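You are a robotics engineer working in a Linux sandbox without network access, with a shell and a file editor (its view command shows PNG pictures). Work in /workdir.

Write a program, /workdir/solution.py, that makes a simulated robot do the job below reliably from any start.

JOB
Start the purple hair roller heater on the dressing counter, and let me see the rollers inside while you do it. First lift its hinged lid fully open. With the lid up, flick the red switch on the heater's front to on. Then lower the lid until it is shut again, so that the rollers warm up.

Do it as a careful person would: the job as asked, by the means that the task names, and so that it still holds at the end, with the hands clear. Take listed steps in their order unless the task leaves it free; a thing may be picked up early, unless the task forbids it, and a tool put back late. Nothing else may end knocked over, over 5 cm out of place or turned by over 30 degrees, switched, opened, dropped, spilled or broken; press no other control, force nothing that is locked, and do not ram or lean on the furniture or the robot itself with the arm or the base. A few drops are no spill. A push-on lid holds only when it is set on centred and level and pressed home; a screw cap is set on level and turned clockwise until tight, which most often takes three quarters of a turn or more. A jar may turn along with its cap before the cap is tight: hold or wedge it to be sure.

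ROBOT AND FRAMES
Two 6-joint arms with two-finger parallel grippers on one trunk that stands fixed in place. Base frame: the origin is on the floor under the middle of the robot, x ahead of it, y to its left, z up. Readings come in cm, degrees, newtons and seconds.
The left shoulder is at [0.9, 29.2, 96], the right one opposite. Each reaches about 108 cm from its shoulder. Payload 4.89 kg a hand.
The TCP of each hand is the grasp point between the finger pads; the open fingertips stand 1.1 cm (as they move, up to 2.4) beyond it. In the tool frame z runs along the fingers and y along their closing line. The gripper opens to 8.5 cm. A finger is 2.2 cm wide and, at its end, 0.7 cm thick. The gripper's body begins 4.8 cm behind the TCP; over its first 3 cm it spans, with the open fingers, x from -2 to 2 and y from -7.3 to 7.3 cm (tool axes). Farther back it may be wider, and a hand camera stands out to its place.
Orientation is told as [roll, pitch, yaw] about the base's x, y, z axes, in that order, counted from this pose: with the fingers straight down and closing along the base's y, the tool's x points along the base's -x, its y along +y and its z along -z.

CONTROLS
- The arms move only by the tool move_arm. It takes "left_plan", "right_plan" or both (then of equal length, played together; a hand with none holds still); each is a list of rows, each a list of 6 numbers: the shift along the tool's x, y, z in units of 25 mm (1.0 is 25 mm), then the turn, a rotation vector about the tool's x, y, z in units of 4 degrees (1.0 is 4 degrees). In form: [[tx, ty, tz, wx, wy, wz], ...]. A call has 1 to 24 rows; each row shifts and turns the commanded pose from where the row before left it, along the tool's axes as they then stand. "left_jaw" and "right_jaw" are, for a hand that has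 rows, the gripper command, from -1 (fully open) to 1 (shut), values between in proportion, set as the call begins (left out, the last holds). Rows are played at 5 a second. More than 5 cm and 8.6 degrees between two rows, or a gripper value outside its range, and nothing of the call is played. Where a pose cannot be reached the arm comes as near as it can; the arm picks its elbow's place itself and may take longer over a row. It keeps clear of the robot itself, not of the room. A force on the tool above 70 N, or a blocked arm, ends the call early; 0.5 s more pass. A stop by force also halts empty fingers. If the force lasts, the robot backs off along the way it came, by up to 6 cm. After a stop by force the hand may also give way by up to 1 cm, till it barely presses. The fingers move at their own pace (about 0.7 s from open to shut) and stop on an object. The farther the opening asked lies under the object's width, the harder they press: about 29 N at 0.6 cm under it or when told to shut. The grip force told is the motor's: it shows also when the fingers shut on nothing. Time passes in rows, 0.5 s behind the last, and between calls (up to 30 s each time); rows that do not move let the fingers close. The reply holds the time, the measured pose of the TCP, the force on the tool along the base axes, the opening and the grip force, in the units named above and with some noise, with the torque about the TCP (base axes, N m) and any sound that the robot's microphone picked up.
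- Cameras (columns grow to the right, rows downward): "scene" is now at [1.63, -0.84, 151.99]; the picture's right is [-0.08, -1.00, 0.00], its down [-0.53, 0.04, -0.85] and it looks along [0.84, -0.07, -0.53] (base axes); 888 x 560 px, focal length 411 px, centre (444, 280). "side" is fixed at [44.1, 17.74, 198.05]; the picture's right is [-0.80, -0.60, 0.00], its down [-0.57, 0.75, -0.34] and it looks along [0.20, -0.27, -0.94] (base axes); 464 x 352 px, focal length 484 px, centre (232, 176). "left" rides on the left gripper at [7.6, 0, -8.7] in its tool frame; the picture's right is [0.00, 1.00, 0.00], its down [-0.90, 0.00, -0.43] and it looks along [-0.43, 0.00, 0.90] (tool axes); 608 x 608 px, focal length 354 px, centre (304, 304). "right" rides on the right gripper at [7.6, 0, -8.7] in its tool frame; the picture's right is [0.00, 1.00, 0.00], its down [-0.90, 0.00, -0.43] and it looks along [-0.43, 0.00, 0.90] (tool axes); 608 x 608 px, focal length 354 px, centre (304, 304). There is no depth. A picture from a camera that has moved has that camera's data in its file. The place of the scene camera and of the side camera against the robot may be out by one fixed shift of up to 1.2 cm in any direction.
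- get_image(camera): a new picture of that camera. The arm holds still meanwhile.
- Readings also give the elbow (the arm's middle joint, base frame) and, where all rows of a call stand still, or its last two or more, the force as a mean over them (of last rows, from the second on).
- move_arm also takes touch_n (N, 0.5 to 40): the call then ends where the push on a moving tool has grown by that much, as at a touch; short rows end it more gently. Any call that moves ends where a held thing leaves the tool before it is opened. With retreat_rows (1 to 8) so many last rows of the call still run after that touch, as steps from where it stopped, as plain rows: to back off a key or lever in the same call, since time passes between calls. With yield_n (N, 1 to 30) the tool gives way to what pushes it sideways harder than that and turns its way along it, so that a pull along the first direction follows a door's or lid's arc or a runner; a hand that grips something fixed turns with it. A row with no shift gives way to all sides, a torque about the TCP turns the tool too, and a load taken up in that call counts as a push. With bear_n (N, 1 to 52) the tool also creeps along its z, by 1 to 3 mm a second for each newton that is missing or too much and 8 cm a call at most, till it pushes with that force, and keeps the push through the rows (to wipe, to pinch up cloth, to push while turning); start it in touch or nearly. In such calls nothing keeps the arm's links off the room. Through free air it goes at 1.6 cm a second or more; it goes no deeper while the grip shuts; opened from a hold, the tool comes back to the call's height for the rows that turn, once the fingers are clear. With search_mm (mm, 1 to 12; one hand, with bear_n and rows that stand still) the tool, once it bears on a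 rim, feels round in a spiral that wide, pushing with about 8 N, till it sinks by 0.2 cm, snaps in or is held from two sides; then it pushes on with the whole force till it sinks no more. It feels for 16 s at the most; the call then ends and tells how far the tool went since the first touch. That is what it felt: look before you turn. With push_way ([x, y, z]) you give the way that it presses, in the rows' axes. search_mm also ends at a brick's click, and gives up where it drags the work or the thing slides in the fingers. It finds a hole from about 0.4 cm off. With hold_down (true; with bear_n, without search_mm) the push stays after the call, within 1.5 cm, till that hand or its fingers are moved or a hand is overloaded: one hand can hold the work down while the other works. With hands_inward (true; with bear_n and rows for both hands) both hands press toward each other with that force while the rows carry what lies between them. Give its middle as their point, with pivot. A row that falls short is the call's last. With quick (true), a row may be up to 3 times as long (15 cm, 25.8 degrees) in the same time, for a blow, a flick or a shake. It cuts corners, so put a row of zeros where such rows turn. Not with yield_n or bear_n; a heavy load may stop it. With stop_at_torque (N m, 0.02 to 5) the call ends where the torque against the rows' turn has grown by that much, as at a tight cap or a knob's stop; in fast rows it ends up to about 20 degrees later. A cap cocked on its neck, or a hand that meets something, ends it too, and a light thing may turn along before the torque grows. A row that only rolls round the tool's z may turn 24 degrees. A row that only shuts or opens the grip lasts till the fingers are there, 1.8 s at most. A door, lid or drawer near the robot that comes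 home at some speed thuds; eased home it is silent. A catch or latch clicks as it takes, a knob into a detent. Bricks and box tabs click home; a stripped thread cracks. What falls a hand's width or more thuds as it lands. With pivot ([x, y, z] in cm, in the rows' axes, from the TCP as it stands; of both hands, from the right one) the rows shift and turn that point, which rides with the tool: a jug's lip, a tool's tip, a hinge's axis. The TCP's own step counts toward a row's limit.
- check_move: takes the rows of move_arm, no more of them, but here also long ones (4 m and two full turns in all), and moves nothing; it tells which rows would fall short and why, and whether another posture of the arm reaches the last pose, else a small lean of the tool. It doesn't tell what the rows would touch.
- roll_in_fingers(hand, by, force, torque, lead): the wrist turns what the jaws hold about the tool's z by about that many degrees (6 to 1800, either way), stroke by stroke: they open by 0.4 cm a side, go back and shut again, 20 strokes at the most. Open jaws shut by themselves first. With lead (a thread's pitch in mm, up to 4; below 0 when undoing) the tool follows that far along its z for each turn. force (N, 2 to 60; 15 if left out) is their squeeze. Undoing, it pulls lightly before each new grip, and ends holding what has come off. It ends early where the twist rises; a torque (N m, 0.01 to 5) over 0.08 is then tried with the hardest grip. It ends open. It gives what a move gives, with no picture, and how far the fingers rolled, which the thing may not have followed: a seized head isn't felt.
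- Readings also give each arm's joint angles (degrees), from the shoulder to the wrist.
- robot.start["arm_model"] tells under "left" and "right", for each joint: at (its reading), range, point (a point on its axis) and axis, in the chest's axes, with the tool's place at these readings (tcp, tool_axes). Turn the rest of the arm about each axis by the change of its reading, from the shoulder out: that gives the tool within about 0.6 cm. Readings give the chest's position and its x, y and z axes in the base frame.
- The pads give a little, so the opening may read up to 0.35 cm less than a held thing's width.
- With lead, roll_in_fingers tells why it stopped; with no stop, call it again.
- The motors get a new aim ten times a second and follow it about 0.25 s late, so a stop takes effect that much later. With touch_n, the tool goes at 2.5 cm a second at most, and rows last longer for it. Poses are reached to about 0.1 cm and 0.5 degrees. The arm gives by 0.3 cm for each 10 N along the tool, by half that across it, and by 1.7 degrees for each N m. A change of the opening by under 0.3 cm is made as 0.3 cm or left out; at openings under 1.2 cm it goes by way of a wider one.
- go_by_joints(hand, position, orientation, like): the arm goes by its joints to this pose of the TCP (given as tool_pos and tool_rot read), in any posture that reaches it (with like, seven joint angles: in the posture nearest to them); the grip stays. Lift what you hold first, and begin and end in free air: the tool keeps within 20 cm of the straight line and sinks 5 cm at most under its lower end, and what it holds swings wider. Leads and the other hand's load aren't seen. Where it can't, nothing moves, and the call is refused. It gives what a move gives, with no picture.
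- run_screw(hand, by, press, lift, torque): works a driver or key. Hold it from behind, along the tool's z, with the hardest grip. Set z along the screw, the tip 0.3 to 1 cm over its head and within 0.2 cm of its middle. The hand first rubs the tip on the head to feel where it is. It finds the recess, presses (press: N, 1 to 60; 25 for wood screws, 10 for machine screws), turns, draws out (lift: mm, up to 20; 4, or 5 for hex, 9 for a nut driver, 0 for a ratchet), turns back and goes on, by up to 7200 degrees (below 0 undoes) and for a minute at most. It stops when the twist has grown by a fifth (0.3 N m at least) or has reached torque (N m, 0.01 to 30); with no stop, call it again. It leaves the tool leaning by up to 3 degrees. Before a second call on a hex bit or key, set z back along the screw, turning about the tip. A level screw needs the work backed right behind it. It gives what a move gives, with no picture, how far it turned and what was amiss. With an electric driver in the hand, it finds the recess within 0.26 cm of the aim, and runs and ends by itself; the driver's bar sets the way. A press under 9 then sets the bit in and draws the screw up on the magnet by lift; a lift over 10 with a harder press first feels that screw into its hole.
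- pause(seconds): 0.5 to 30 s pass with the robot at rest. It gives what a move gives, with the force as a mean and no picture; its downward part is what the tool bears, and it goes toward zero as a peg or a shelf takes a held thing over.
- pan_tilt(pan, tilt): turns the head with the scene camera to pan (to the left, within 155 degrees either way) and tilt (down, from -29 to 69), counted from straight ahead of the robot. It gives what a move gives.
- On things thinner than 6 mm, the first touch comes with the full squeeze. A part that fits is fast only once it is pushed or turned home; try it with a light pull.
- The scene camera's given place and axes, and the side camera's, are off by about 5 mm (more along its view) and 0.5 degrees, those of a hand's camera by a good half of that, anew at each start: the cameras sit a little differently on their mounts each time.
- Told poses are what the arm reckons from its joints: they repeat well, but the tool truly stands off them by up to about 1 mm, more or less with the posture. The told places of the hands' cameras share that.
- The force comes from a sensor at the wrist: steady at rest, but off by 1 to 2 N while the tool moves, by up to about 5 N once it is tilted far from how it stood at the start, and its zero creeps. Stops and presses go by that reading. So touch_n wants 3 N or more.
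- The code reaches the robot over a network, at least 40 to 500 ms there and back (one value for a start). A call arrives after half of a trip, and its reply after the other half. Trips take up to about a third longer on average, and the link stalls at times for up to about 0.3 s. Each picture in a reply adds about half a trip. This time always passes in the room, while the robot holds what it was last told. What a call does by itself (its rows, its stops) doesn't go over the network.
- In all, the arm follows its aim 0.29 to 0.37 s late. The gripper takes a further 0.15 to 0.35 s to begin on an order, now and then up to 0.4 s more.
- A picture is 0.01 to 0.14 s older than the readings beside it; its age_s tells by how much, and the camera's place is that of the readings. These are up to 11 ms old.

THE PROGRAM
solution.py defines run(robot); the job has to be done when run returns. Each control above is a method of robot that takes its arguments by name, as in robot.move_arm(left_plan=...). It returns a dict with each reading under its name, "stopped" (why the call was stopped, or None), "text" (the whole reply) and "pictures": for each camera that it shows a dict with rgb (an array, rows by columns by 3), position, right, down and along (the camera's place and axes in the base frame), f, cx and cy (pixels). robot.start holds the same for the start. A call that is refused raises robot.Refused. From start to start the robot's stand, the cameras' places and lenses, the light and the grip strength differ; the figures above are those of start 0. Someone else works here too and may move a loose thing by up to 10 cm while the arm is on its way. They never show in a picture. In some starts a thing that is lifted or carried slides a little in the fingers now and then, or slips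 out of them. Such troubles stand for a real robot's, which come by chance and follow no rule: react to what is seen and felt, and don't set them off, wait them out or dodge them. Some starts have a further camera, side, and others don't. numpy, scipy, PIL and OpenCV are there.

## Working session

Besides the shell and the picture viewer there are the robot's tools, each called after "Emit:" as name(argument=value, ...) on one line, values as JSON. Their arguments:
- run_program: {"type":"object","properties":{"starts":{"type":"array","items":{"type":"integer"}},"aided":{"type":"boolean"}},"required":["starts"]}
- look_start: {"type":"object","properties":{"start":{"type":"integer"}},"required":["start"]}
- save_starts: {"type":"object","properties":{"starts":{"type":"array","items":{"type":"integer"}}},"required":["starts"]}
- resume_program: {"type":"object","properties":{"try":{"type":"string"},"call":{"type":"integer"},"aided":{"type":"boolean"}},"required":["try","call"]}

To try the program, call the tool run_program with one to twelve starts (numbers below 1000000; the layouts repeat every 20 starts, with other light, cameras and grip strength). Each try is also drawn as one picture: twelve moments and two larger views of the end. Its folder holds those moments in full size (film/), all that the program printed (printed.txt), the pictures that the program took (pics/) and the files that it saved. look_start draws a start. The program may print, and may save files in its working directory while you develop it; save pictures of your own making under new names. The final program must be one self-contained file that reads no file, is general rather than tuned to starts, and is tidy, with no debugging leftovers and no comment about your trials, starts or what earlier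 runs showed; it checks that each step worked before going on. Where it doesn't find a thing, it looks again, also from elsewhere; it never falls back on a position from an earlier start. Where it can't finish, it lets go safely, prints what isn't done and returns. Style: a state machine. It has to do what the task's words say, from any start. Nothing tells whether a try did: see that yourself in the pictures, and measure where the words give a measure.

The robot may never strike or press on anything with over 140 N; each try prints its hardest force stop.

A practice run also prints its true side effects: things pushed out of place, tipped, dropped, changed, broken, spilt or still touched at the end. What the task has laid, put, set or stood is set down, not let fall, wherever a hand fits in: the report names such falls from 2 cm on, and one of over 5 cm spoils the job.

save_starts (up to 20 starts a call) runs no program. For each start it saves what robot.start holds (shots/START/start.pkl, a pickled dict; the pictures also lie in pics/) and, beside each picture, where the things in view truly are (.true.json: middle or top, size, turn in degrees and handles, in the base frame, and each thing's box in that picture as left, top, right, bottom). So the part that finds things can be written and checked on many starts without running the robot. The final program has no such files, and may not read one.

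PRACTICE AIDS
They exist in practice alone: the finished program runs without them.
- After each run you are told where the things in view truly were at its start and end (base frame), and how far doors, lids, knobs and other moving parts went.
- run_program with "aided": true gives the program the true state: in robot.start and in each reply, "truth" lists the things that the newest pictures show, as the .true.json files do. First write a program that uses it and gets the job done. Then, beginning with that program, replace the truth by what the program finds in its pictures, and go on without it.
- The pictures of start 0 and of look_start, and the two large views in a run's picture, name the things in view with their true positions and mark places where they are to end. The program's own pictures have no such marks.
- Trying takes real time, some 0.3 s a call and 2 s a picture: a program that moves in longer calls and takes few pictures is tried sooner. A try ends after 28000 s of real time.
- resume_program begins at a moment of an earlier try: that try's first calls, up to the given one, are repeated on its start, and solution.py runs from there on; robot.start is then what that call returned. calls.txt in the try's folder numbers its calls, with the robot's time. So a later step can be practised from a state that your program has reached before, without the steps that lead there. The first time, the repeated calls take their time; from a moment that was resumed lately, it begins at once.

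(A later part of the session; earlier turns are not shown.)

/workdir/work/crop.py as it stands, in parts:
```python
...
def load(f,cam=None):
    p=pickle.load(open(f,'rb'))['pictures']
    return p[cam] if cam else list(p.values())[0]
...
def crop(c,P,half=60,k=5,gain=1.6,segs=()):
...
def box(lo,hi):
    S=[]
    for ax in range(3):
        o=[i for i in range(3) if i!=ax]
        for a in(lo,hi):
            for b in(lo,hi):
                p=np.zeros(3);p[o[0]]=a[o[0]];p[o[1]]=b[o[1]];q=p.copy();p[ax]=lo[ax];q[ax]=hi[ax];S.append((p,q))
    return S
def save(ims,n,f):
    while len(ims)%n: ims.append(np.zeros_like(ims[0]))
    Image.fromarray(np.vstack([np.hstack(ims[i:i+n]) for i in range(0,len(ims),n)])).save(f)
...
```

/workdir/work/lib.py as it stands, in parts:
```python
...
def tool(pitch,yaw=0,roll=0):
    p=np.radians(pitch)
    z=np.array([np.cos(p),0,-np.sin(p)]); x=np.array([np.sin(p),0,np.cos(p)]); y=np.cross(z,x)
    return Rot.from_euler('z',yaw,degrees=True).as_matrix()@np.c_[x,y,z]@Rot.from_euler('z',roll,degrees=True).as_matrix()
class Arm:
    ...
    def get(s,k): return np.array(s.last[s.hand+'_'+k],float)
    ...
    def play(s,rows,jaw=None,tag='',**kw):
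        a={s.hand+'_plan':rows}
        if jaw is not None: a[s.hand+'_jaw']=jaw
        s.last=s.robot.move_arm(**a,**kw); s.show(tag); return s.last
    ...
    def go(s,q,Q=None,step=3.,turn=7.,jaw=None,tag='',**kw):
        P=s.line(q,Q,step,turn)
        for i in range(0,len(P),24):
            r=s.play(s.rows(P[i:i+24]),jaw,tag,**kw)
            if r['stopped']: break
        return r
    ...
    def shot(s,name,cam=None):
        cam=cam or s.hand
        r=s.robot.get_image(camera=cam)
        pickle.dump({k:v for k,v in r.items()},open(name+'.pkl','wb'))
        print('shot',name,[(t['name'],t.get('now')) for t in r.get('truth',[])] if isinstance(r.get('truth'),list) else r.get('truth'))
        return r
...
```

Emit:
resume_program(try="003_start0", call=24, aided=true)

```text
start 0: the program ran to its end; ended at 88 s after 26 calls; force stops 0; side effects: none; picture: runs/004_start0/film.png
truly, at the start (base frame, cm): roller heater lid middle [76.4, 5.0, 102.7], turned to -0.0 degrees (shut 0.0, open 100.0); roller heater switch middle [69.1, -2.5, 94.9], turned to -12.0 degrees (shut -12.0, open 12.0); wax tin bail middle [55.0, -25.5, 96.8], turned to 90.0 degrees (shut 90.0, open 0.0)
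truly, at the end (base frame, cm): roller heater lid middle [87.6, 4.9, 114.0], turned to 100.0 degrees (shut 0.0, open 100.0); roller heater switch middle [69.2, -2.1, 94.9], turned to -12.0 degrees (shut -12.0, open 12.0); blue hot roller middle [79.3, 5.1, 99.1], turned -62.0 degrees; pink hot roller middle [79.5, 12.1, 99.1], turned -92.0 degrees; wax warmer plug middle [100.3, -13.0, 108.6], turned -90.0 degrees; roller heater middle [78.3, 5.1, 97.2], turned -92.0 degrees; roller heater plug middle [100.3, -13.0, 103.4], turned -90.0 degrees; roller heater cord middle [92.5, -10.7, 95.1]; wax warmer cord middle [92.1, -14.9, 96.9]; green hot roller middle [61.0, 5.0, 94.4], turned 0.0 degrees; yellow hot roller middle [61.0, 12.0, 94.4], turned -30.0 degrees; wax tin bail middle [55.0, -25.5, 96.8], turned to 90.0 degrees (shut 90.0, open 0.0)
truly, parts that move: roller heater lid turns from 0 (shut) to 100 (open) degrees: -0 at the start, -0 to 100 on the way, 100 at the end; roller heater switch turns from -12 (shut) to 12 (open) degrees: -12 at the start, -12 to -12 on the way, -12 at the end; wax tin bail turns from 90 (shut) to 0 (open) degrees: 90 at the start, 90 to 90 on the way, 90 at the end; wax warmer dial turns from 0 (shut) to 140 (open) degrees: 0 at the start, 0 to 0 on the way, 0 at the end; curlers drawer slides from 0 (shut) to 350 (open) mm: 0 at the start, 0 to 0 on the way, 0 at the end
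6.1 p [ 77.79   5.05 122.1 ] pitch 45.8 F [-1.2  2.4 -0.5] T [0.03 0.66 0.32] w 4.0 26.2  [('lid', 80.6), ('switch', -12.0)] [] []
     radial -1.7 tang -3.1 err [-0.06  0.05 -0.03]
arc90 t 78.0 p [ 80.91   4.98 123.3 ] pitch 46.5 F [-1.8  4.7  2. ] T [ 0.05  0.81 -0.03] w 4.0 25.7  [('lid', 90.8), ('switch', -12.0)] [] []
     radial 0.4 tang -2.8 err [-0.05 -0.02  0.12]
arc96 t 79.5 p [ 82.78   5.03 123.74] pitch 47.8 F [-2.5  5.9  3.9] T [ 0.2   0.85 -0.3 ] w 4.0 27.0  [('lid', 96.6), ('switch', -12.0)] [] []
     radial 2.0 tang -3.3 err [-0.11  0.03  0.19]
arc100 t 80.8 p [ 84.16   5.04 123.78] pitch 48.0 F [-3.9  6.9  6.3] T [ 0.15  1.   -0.53] w 4.0 26.5  [('lid', 98.2), ('switch', -12.0)] [] []
     radial 4.3 tang -4.7 err [-0.04  0.04  0.1 ]
shot open [('roller heater lid', 100.0), ('roller heater switch', -12.0), ('blue hot roller', None), ('pink hot roller', None), ('wax warmer plug', None), ('roller heater', None), ('roller heater plug', None), ('roller heater cord', None), ('wax warmer cord', None), ('green hot roller', None), ('yellow hot roller', None), ('wax tin bail', 90.0), ('wax warmer', None)]
shot opens [('roller heater lid', 100.0), ('roller heater switch', -12.0), ('blue hot roller', None), ('pink hot roller', None), ('wax warmer plug', None), ('roller heater', None), ('roller heater plug', None), ('roller heater cord', None), ('wax warmer cord', None), ('green hot roller', None), ('yellow hot roller', None), ('wax tin bail', 90.0), ('wax warmer', None)]
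shot openr [('roller heater lid', 100.0), ('roller heater switch', -12.0), ('blue hot roller', None), ('pink hot roller', None), ('wax warmer plug', None), ('roller heater', None), ('roller heater plug', None), ('roller heater cord', None), ('wax warmer cord', None), ('green hot roller', None), ('yellow hot roller', None), ('wax tin bail', 90.0), ('wax warmer', None)]
jaw t 85.5 p [ 84.14   5.09 123.87] pitch 48.0 F [ 0.5 -1.1  1.8] T [0.11 0.3  0.02] w 6.05 0.0  [('lid', 100.0), ('switch', -12.0)] [] []
back t 87.5 p [ 80.96   4.7  126.93] pitch 47.0 F [ 0.9 -0.8  1.7] T [0.08 0.35 0.02] w 6.05 0.1  [('lid', 100.0), ('switch', -12.0)] [] []
shot rel [('roller heater lid', 100.0), ('roller heater switch', -12.0), ('blue hot roller', None), ('pink hot roller', None), ('wax warmer plug', None), ('roller heater', None), ('roller heater plug', None), ('roller heater cord', None), ('wax warmer cord', None), ('green hot roller', None), ('yellow hot roller', None), ('wax tin bail', 90.0)]
```

```bash
cd /workdir; d=$(ls -d runs/*/ | tail -1); echo $d; grep -v ^shot $d/printed.txt| cut -c1-200; tail -3 $d/calls.txt
```

```text
runs/004_start0/
pre t 53.0 p [ 64.5    4.92 102.17] pitch 35.0 F [ 0.6 -0.5  3. ] T [ 0.    0.5  -0.03] w 6.05 0.1  [('lid', -0.0), ('switch', -12.0)] [] []
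in t 55.9 p [ 66.97   5.01 100.44] pitch 35.1 F [ 0.8 -1.   2.3] T [0.04 0.44 0.03] w 6.05 0.0  [('lid', -0.0), ('switch', -12.0)] [] []
jaw t 58.6 p [ 66.95   5.09 100.47] pitch 35.0 F [0.2 1.3 3. ] T [-0.01  0.49  0.13] w 4.0 26.0  [('lid', -0.0), ('switch', -12.0)] [] []
arc10 t 61.0 p [ 66.52   5.08 103.58] pitch 36.6 F [ 1.   2.6 -0.5] T [ 0.    0.45 -0.01] w 4.0 25.4  [('lid', 9.7), ('switch', -12.0)] [] []
     radial 0.2 tang -2.8 err [ 0.04  0.08 -0.14]
arc20 t 63.0 p [ 66.58   4.99 107.05] pitch 37.6 F [0.9 2.6 0. ] T [0.01 0.46 0.09] w 4.0 25.9  [('lid', 20.4), ('switch', -12.0)] [] []
     radial -0.2 tang -2.3 err [-0.01 -0.01  0.05]
arc30 t 64.9 p [ 67.23   4.98 110.18] pitch 38.8 F [ 1.2  3.8 -0.6] T [0.04 0.43 0.01] w 4.0 26.3  [('lid', 30.2), ('switch', -12.0)] [] []
     radial -1.0 tang -2.7 err [-0.04 -0.02 -0.03]
arc40 t 67.7 p [ 68.51   4.95 113.34] pitch 40.2 F [-1.7  2.5  0.9] T [0.17 0.44 0.18] w 4.0 25.8  [('lid', 40.8), ('switch', -12.0)] [] []
     radial 1.8 tang -2.5 err [ 0.02 -0.05  0.08]
arc50 t 69.6 p [ 70.19   4.96 116.03] pitch 41.7 F [-0.6  0.4  0.9] T [0.09 0.43 0.32] w 4.0 25.1  [('lid', 50.5), ('switch', -12.0)] [] []
     radial 0.4 tang -2.1 err [-0.03 -0.04 -0.02]
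arc60 t 71.5 p [ 72.43   5.01 118.52] pitch 42.5 F [-0.8  2.   0.5] T [-0.39  0.33 -0.1 ] w 4.0 25.9  [('lid', 60.7), ('switch', -12.0)] [] []
     radial -0.1 tang -2.5 err [0.03 0.01 0.01]
arc70 t 74.2 p [ 74.97   5.01 120.54] pitch 44.4 F [ 0.1  3.9 -0.3] T [-0.06  0.48 -0.02] w 4.0 26.0  [('lid', 70.7), ('switch', -12.0)] [] []
     radial -1.7 tang -2.2 err [-0.    0.01 -0.01]
arc80 t 76.1 p [ 77.79   5.05 122.1 ] pitch 45.8 F [-1.2  2.4 -0.5] T [0.03 0.66 0.32] w 4.0 26.2  [('lid', 80.6), ('switch', -12.0)] [] []
     radial -1.7 tang -3.1 err [-0.06  0.05 -0.03]
arc90 t 78.0 p [ 80.91   4.98 123.3 ] pitch 46.5 F [-1.8  4.7  2. ] T [ 0.05  0.81 -0.03] w 4.0 25.7  [('lid', 90.8), ('switch', -12.0)] [] []
     radial 0.4 tang -2.8 err [-0.05 -0.02  0.12]
arc96 t 79.5 p [ 82.78   5.03 123.74] pitch 47.8 F [-2.5  5.9  3.9] T [ 0.2   0.85 -0.3 ] w 4.0 27.0  [('lid', 96.6), ('switch', -12.0)] [] []
     radial 2.0 tang -3.3 err [-0.11  0.03  0.19]
arc100 t 80.8 p [ 84.16   5.04 123.78] pitch 48.0 F [-3.9  6.9  6.3] T [ 0.15  1.   -0.53] w 4.0 26.5  [('lid', 98.2), ('switch', -12.0)] [] []
     radial 4.3 tang -4.7 err [-0.04  0.04  0.1 ]
jaw t 85.5 p [ 84.14   5.09 123.87] pitch 48.0 F [ 0.5 -1.1  1.8] T [0.11 0.3  0.02] w 6.05 0.0  [('lid', 100.0), ('switch', -12.0)] [] []
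back t 87.5 p [ 80.96   4.7  126.93] pitch 47.0 F [ 0.9 -0.8  1.7] T [0.08 0.35 0.02] w 6.05 0.1  [('lid', 100.0), ('switch', -12.0)] [] []
48 85.5 s move_arm
49 87.5 s move_arm
50 87.8 s get_image
```

```bash
cd /workdir/work; python3 -c "
from crop import *
d='../runs/004_start0/'
ims=[load(d+n+'.pkl')['rgb'] for n in ('in','grip','a20','a50','open','rel')]
save(ims,3,'z.png')
ims=[cv2.resize(load(d+n+'.pkl')['rgb'],(600,455)) for n in ('s20','s50','opens')]
save(ims,3,'z2.png')
"
```

```text
(no output)
```

View /workdir/work/z.png

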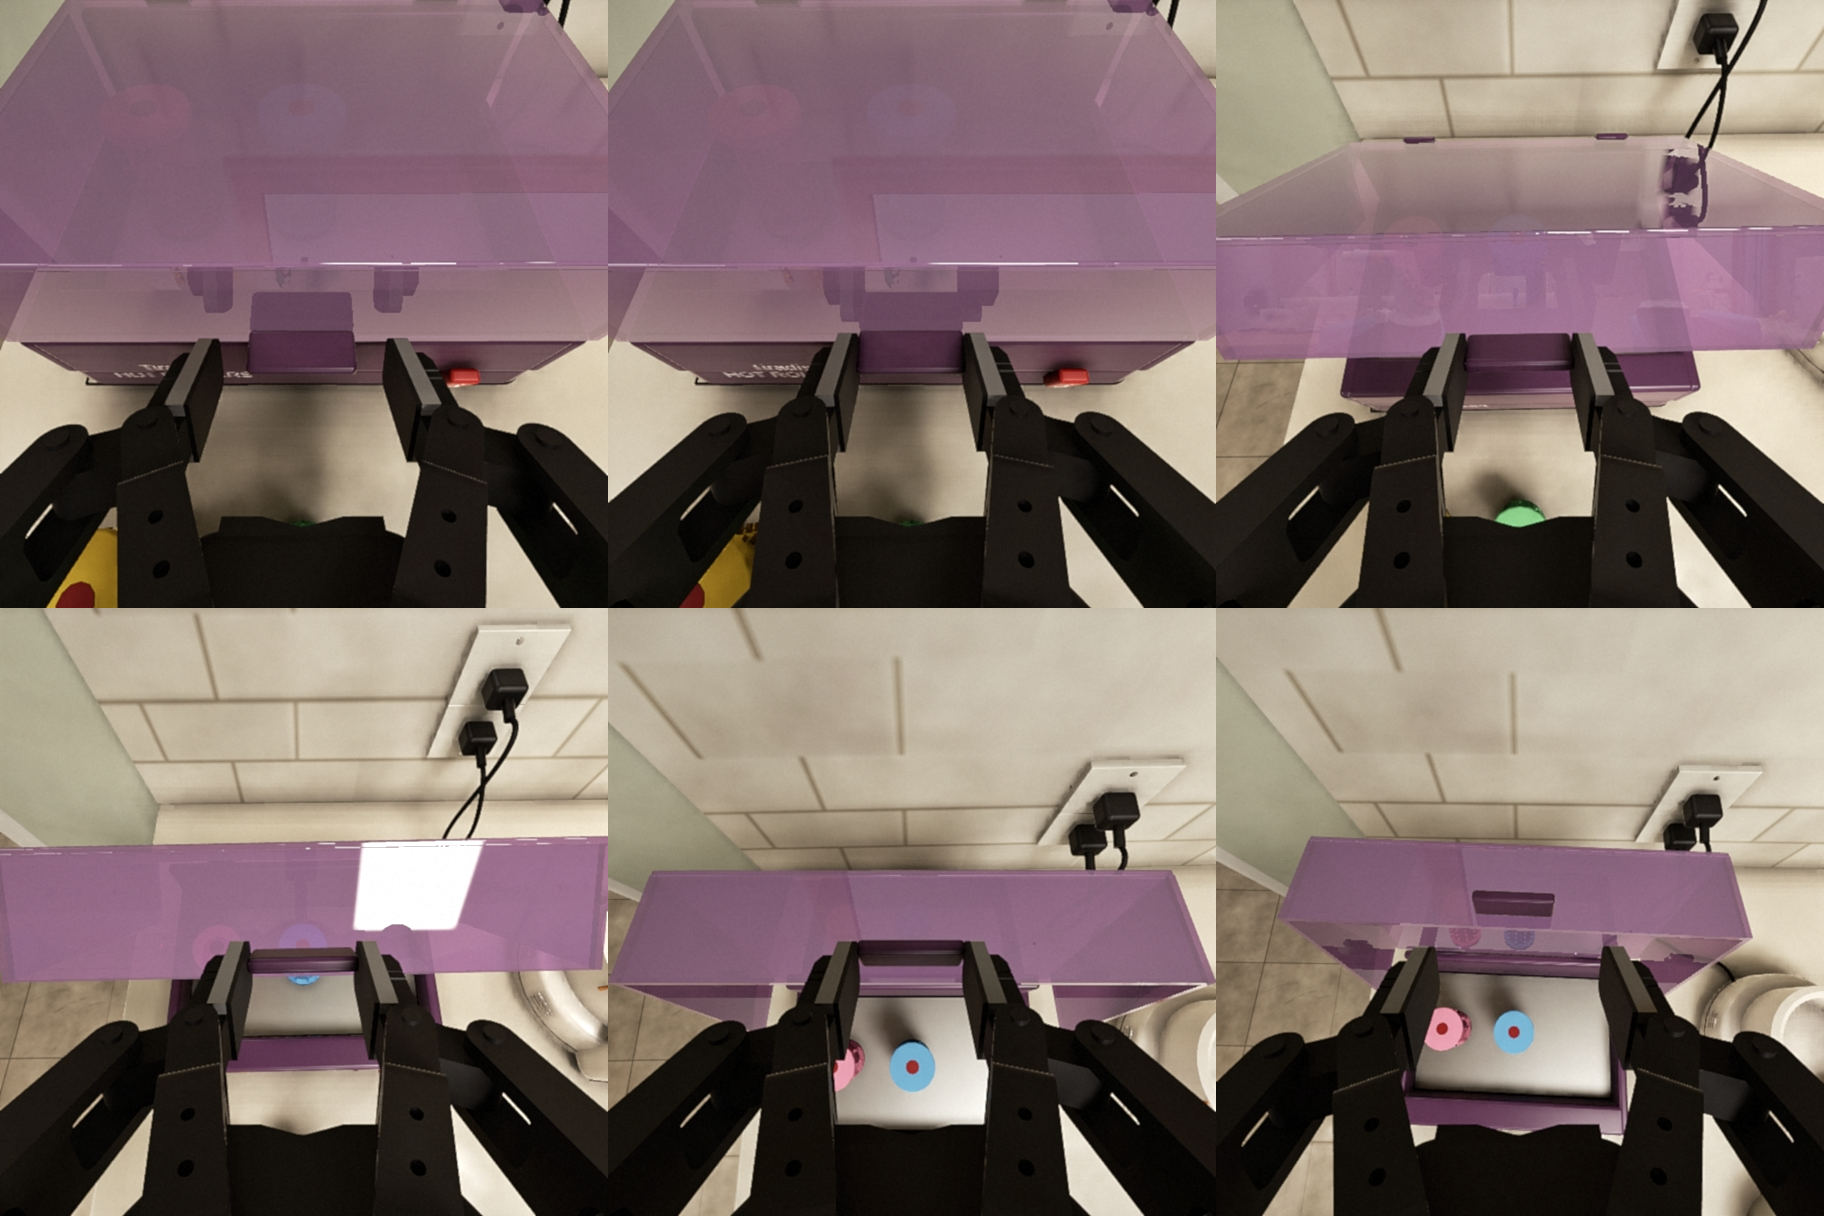

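View /workdir/work/z2.png

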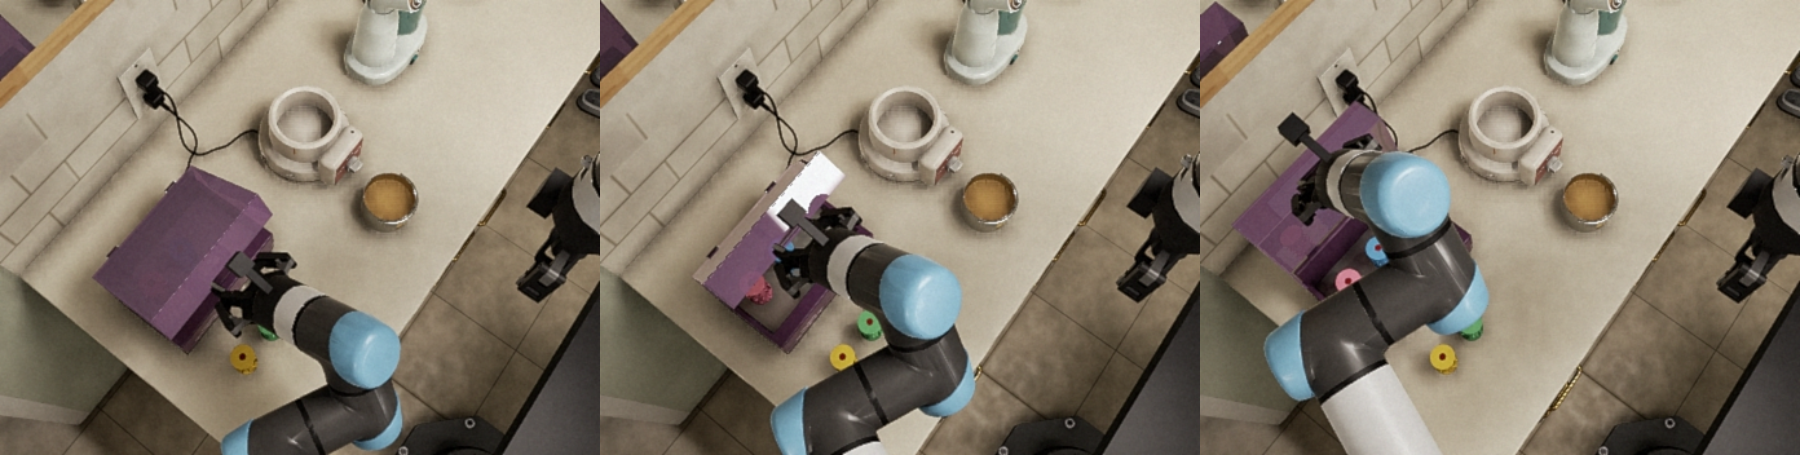

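```bash
cd /workdir; cat > work/e4.py <<'E'
def run(robot):
    a=Arm(robot,'left')
    a.play([[0]*6])
    r=a.shot('x')
    T={t['name']:t for t in r['truth']}
    sw=T['roller heater switch']; print(sw)
    piv=np.array(sw['pivot']); yaw=-2
    R=tool(40,yaw); off=np.array([1.1,0,2.4])
    Z=Rot.from_euler('z',yaw,degrees=True).as_matrix()
    def at(x,z): return piv+Z@[x,0,z]-R@off
    a.go(at(-8,18),R,jaw=1,tag='over'); a.shot('over')
    a.go(at(-6,7),R,tag='pre'); a.shot('pre')
    a.go(at(-2,.55),R,step=1,tag='pre2'); a.shot('pre2')
    a.go(at(-1.2,.55),R,step=.2,tag='pre3')
    for x in np.arange(-1.1,-.3,.1):
        a.go(at(x,.55),R,tag='x%.1f'%x)
        r=a.play([[0]*6]*2,tag='   still'); print([ (t['centre'],t.get('yaw')) for t in r['truth'] if t['name']=='roller heater'])
        if [t['now'] for t in r['truth'] if 'switch' in t['name']][0]>11: break
    a.shot('pressed')
    a.go(at(-2,.55),R,step=.5,tag='back'); a.shot('post2')
    a.go(at(-6,7),R,tag='pre'); a.shot('post')
E
cat work/lib.py work/e4.py > solution.py
```

```text
(no output)
```

Emit:
resume_program(try="004_start0", call=49, aided=true)

```text
start 0: the program ran to its end; ended at 121 s after 28 calls; force stops 0; side effects: none; picture: runs/005_start0/film.png
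truly, at the start (base frame, cm): roller heater lid middle [76.4, 5.0, 102.7], turned to -0.0 degrees (shut 0.0, open 100.0); roller heater switch middle [69.1, -2.5, 94.9], turned to -12.0 degrees (shut -12.0, open 12.0); wax tin bail middle [55.0, -25.5, 96.8], turned to 90.0 degrees (shut 90.0, open 0.0)
truly, at the end (base frame, cm): roller heater lid middle [87.6, 4.9, 114.0], turned to 100.0 degrees (shut 0.0, open 100.0); roller heater switch middle [69.2, -2.1, 95.1], turned to 12.0 degrees (shut -12.0, open 12.0); green hot roller middle [61.0, 5.0, 94.4], turned 0.0 degrees; yellow hot roller middle [61.0, 12.0, 94.4], turned -30.0 degrees; blue hot roller middle [79.3, 5.1, 99.1], turned -62.0 degrees; roller heater middle [78.3, 5.1, 97.2], turned -92.0 degrees; pink hot roller middle [79.5, 12.1, 99.1], turned -92.0 degrees; wax tin bail middle [55.0, -25.5, 96.8], turned to 90.0 degrees (shut 90.0, open 0.0); wax tin middle [58.0, -25.0, 94.1], turned -80.0 degrees; wax warmer dial middle [67.1, -27.0, 95.2], turned to 0.0 degrees (shut 0.0, open 140.0); wax warmer middle [77.3, -27.0, 96.0], turned -90.0 degrees; curlers drawer middle [60.0, 1.0, 70.2], slid to 0.0 (shut 0.0, open 35.0); roller heater cord middle [92.5, -10.7, 95.1]; wax warmer cord middle [92.1, -14.9, 96.9]; roller heater plug middle [100.3, -13.0, 103.4], turned -90.0 degrees; wax warmer plug middle [100.3, -13.0, 108.6], turned -90.0 degrees
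truly, parts that move: roller heater lid turns from 0 (shut) to 100 (open) degrees: -0 at the start, -0 to 100 on the way, 100 at the end; roller heater switch turns from -12 (shut) to 12 (open) degrees: -12 at the start, -12 to 12 on the way, 12 at the end; wax tin bail turns from 90 (shut) to 0 (open) degrees: 90 at the start, 90 to 90 on the way, 90 at the end; wax warmer dial turns from 0 (shut) to 140 (open) degrees: 0 at the start, 0 to 0 on the way, 0 at the end; curlers drawer slides from 0 (shut) to 350 (open) mm: 0 at the start, 0 to 0 on the way, 0 at the end
 F [-1.5 -1.7  1.3] T [ 0.03  0.4  -0.03] w 0.0 23.1  [('lid', 100.0), ('switch', -11.6)] [] []
   still t 111.4 p [66.28 -1.96 96.22] pitch 40.1 F [-1.5 -2.   1.8] T [0.06 0.41 0.  ] w 0.0 18.7  [('lid', 100.0), ('switch', -11.6)] [] []
[([78.3, 5.1, 97.2], -92.0)]
x-0.6 t 112.5 p [66.36 -1.97 96.32] pitch 40.1 F [-2.6 -0.1  2.6] T [0.1  0.48 0.03] w 0.0 19.4  [('lid', 100.0), ('switch', -4.6)] [] []
   still t 113.8 p [66.4  -1.97 96.36] pitch 39.9 F [-2.8 -0.2  3.4] T [0.11 0.42 0.06] w 0.0 19.4  [('lid', 100.0), ('switch', -0.9)] [] []
[([78.3, 5.1, 97.2], -92.0)]
x-0.5 t 115.0 p [66.54 -2.   96.35] pitch 39.8 F [-4.6  0.6  4.6] T [ 0.03  0.45 -0.04] w 0.0 18.3  [('lid', 100.0), ('switch', 12.0)] ['heard: click'] []
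   still t 116.3 p [66.54 -2.   96.35] pitch 39.8 F [-4.8  0.7  4.7] T [ 0.02  0.44 -0.04] w 0.0 19.0  [('lid', 100.0), ('switch', 12.0)] [] []
[([78.3, 5.1, 97.2], -92.0)]
shot pressed [('roller heater lid', 100.0), ('roller heater switch', 12.0), ('green hot roller', None), ('roller heater', None), ('blue hot roller', None), ('yellow hot roller', None), ('pink hot roller', None), ('wax tin', None), ('wax warmer dial', 0.0), ('wax tin bail', 90.0), ('wax warmer', None), ('curlers drawer', 0.0), ('roller heater cord', None), ('wax warmer cord', None), ('roller heater plug', None), ('wax warmer plug', None)]
back t 118.2 p [65.18 -1.91 96.08] pitch 39.9 F [ 1.  -1.1  2.5] T [0.09 0.47 0.05] w 0.0 22.8  [('lid', 100.0), ('switch', 12.0)] [] []
shot post2 [('roller heater lid', 100.0), ('roller heater switch', 12.0), ('green hot roller', None), ('yellow hot roller', None), ('roller heater', None), ('blue hot roller', None), ('pink hot roller', None), ('wax tin', None), ('wax warmer dial', 0.0), ('wax tin bail', 90.0), ('curlers drawer', 0.0), ('wax warmer', None), ('roller heater cord', None), ('wax warmer cord', None), ('roller heater plug', None), ('wax warmer plug', None)]
pre t 120.2 p [ 61.07  -1.81 102.7 ] pitch 40.0 F [ 1.4 -1.1  2.1] T [0.1  0.47 0.04] w 0.0 22.8  [('lid', 100.0), ('switch', 12.0)] [] []
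shot post [('roller heater lid', 100.0), ('roller heater switch', 12.0), ('green hot roller', None), ('yellow hot roller', None), ('blue hot roller', None), ('roller heater', None), ('pink hot roller', None), ('wax tin bail', 90.0), ('wax tin', None), ('wax warmer dial', 0.0), ('wax warmer', None), ('curlers drawer', 0.0), ('roller heater cord', None), ('wax warmer cord', None), ('roller heater plug', None), ('wax warmer plug', None)]
```

```bash
cd /workdir; d=$(ls -d runs/*/ | tail -1); echo $d; grep -v ^shot $d/printed.txt| cut -c1-220; tail -3 $d/calls.txt
```

```text
runs/005_start0/
 t 88.6 p [ 80.98   4.71 126.94] pitch 47.0 F [ 0.9 -0.8  1.8] T [0.07 0.35 0.01] w 6.05 0.0  [('lid', 100.0), ('switch', -12.0)] [] []
{'name': 'roller heater switch', 'centre': [69.2, -2.1, 94.9], 'handles': [[68.7, -2.1, 95.5], [69.0, -2.1, 94.1]], 'moves': 'turns', 'axis': [0.03, 1.0, 0.0], 'pivot': [69.6, -2.1, 95.0], 'now': -12.0, 'shut_open': [-12
over t 91.7 p [ 59.06  -1.74 113.76] pitch 40.1 F [ 1.5 -1.   2.3] T [0.09 0.51 0.03] w 0.0 22.9  [('lid', 100.0), ('switch', -12.0)] [] []
pre t 93.9 p [ 61.07  -1.85 102.75] pitch 40.2 F [ 0.9 -1.1  2.3] T [0.1  0.44 0.04] w 0.0 23.1  [('lid', 100.0), ('switch', -12.0)] [] []
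pre2 t 96.9 p [65.04 -1.84 96.28] pitch 40.0 F [ 0.7 -1.1  1.9] T [0.09 0.38 0.03] w 0.0 22.7  [('lid', 100.0), ('switch', -12.0)] [] []
pre3 t 99.2 p [65.85 -1.97 96.2 ] pitch 40.0 F [ 1.5 -1.   2.4] T [0.06 0.5  0.06] w 0.0 22.5  [('lid', 100.0), ('switch', -12.0)] [] []
x-1.1 t 100.3 p [65.94 -2.   96.29] pitch 40.0 F [ 1.5 -0.9  2.5] T [0.05 0.53 0.01] w 0.0 22.7  [('lid', 100.0), ('switch', -12.0)] [] []
   still t 101.6 p [65.95 -1.99 96.29] pitch 40.0 F [ 1.5 -1.   2.5] T [0.05 0.52 0.03] w 0.0 23.0  [('lid', 100.0), ('switch', -12.0)] [] []
[([78.3, 5.1, 97.2], -92.0)]
x-1.0 t 102.8 p [66.06 -2.03 96.2 ] pitch 40.0 F [ 0.9 -0.8  2.5] T [0.03 0.47 0.02] w 0.0 23.2  [('lid', 100.0), ('switch', -12.0)] [] []
   still t 104.1 p [66.06 -2.02 96.2 ] pitch 40.0 F [ 0.4 -0.9  2.4] T [0.05 0.41 0.04] w 0.0 23.1  [('lid', 100.0), ('switch', -12.0)] [] []
[([78.3, 5.1, 97.2], -92.0)]
x-0.9 t 105.2 p [66.17 -1.92 96.31] pitch 40.0 F [ 1.1 -1.3  2.3] T [0.1  0.47 0.07] w 0.0 23.0  [('lid', 100.0), ('switch', -12.0)] [] []
   still t 106.5 p [66.17 -1.93 96.32] pitch 40.0 F [ 1.  -1.2  2.3] T [0.09 0.47 0.05] w 0.0 23.0  [('lid', 100.0), ('switch', -12.0)] [] []
[([78.3, 5.1, 97.2], -92.0)]
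x-0.8 t 107.6 p [66.26 -2.01 96.24] pitch 40.0 F [ 0.6 -1.3  1.6] T [0.07 0.34 0.07] w 0.0 23.1  [('lid', 100.0), ('switch', -11.8)] [] []
   still t 108.9 p [66.26 -2.01 96.22] pitch 40.0 F [ 0.6 -1.4  1.7] T [0.09 0.36 0.08] w 0.0 22.9  [('lid', 100.0), ('switch', -11.8)] [] []
[([78.3, 5.1, 97.2], -92.0)]
x-0.7 t 110.0 p [66.28 -1.96 96.21] pitch 40.0 F [-1.5 -1.7  1.3] T [ 0.03  0.4  -0.03] w 0.0 23.1  [('lid', 100.0), ('switch', -11.6)] [] []
   still t 111.4 p [66.28 -1.96 96.22] pitch 40.1 F [-1.5 -2.   1.8] T [0.06 0.41 0.  ] w 0.0 18.7  [('lid', 100.0), ('switch', -11.6)] [] []
[([78.3, 5.1, 97.2], -92.0)]
x-0.6 t 112.5 p [66.36 -1.97 96.32] pitch 40.1 F [-2.6 -0.1  2.6] T [0.1  0.48 0.03] w 0.0 19.4  [('lid', 100.0), ('switch', -4.6)] [] []
   still t 113.8 p [66.4  -1.97 96.36] pitch 39.9 F [-2.8 -0.2  3.4] T [0.11 0.42 0.06] w 0.0 19.4  [('lid', 100.0), ('switch', -0.9)] [] []
[([78.3, 5.1, 97.2], -92.0)]
x-0.5 t 115.0 p [66.54 -2.   96.35] pitch 39.8 F [-4.6  0.6  4.6] T [ 0.03  0.45 -0.04] w 0.0 18.3  [('lid', 100.0), ('switch', 12.0)] ['heard: click'] []
   still t 116.3 p [66.54 -2.   96.35] pitch 39.8 F [-4.8  0.7  4.7] T [ 0.02  0.44 -0.04] w 0.0 19.0  [('lid', 100.0), ('switch', 12.0)] [] []
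[([78.3, 5.1, 97.2], -92.0)]
back t 118.2 p [65.18 -1.91 96.08] pitch 39.9 F [ 1.  -1.1  2.5] T [0.09 0.47 0.05] w 0.0 22.8  [('lid', 100.0), ('switch', 12.0)] [] []
pre t 120.2 p [ 61.07  -1.81 102.7 ] pitch 40.0 F [ 1.4 -1.1  2.1] T [0.1  0.47 0.04] w 0.0 22.8  [('lid', 100.0), ('switch', 12.0)] [] []
75 118.5 s get_image
76 120.2 s move_arm
77 120.5 s get_image
```

```bash
cd /workdir/work; python3 -c "
from crop import *
d='../runs/005_start0/'
N=('over','pre','post','pre2','pressed','post2')
ims=[load(d+n+'.pkl')['rgb'][4:604,4:604] for n in ('over','pre','post')]+[crop(load(d+n+'.pkl'),[69.2,-1,95],50,6,1.2) for n in ('pre','post','post2')]
save(ims,3,'z.png')
"
```

```text
(no output)
```

View /workdir/work/z.png

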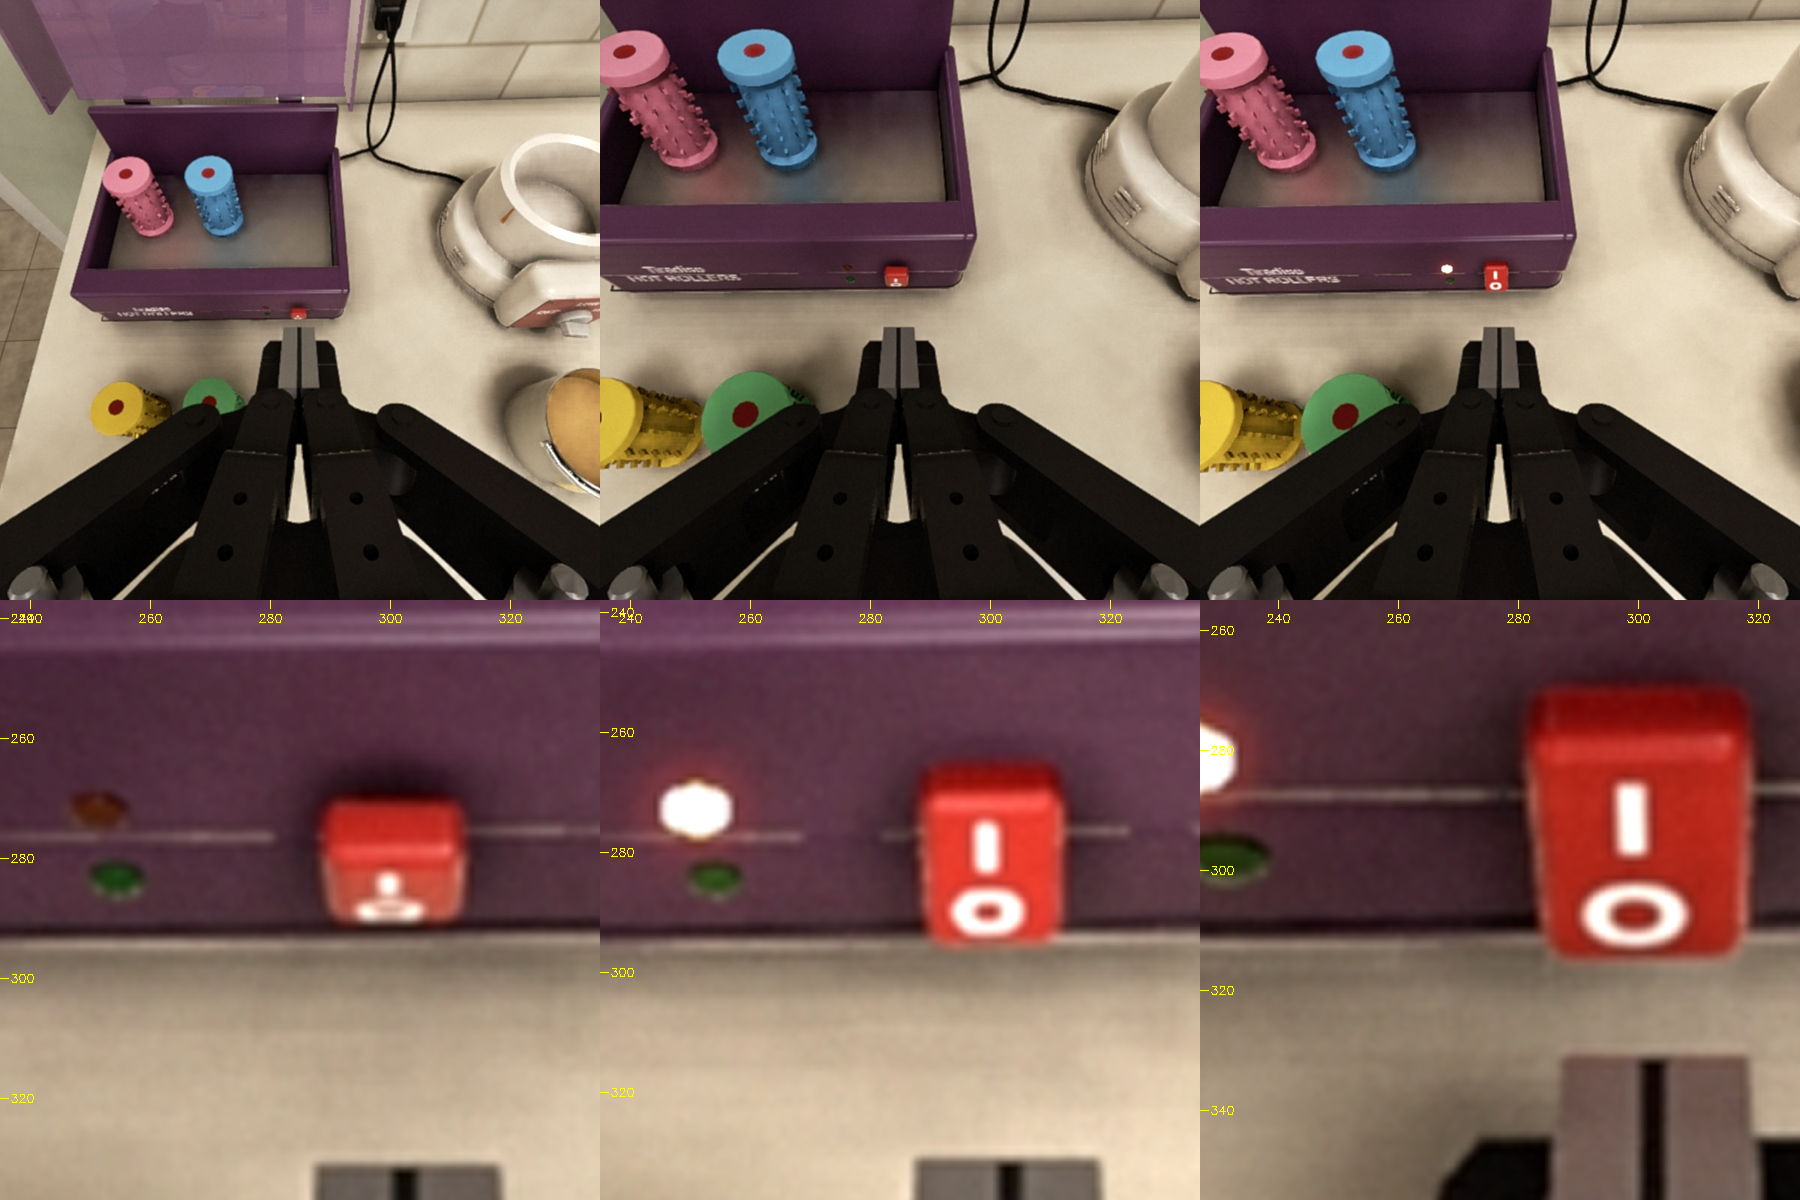

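```bash
cd /workdir/work; cat > fing.py <<'E'
from crop import *
from scipy.spatial.transform import Rotation as Rot
R0=np.diag([-1.,1.,-1.])
ims=[]
for s in range(6):
    d=pickle.load(open(f'../shots/{s}/start.pkl','rb'))
    c=d['pictures']['left']; p=np.array(d['left_tool_pos']); R=Rot.from_euler('xyz',d['left_tool_rot'],degrees=True).as_matrix()@R0
    print(s,R.T@(c['position']-p),R.T@c['along'],R.T@c['right'])
    for sg in(-1,1):
        segs=[(p+R@a,p+R@b) for a,b in box([-1.1,sg*4.255,-2.66],[1.1,sg*4.955,1.09])]
        ims.append(crop(c,p+R@[0,sg*4.3,-.3],75,3,1.5,segs))
save(ims,4,'z.png')
E
python3 fing.py
```

```text
0 [ 7.5298165   0.05256889 -8.59      ] [-4.28604914e-01 -7.92221776e-04  9.03500000e-01] [-1.81426009e-04  1.00002310e+00  8.00000000e-04]
1 [ 7.64       -0.09506206 -8.62984723] [-4.30200000e-01  7.75509134e-04  9.02700021e-01] [ 1.40000000e-03  1.00000109e+00 -2.45330651e-04]
2 [ 7.68009302  0.04659579 -8.63      ] [-4.30099869e-01  4.50666187e-04  9.02800000e-01] [ 3.45330498e-04  1.00000092e+00 -4.00000000e-04]
3 [ 7.67 -0.06 -8.66] [-0.4291 -0.0016  0.9032] [-6.0e-04  1.0e+00  1.5e-03]
4 [ 7.62  0.09 -8.61] [-0.4299  0.0014  0.9029] [ 9.0e-04  1.0e+00 -1.1e-03]
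5 [ 7.71011043  0.05654341 -8.62      ] [-4.30600740e-01 -4.84603872e-05  9.02600000e-01] [-1.54668740e-04  1.00000179e+00  0.00000000e+00]
```

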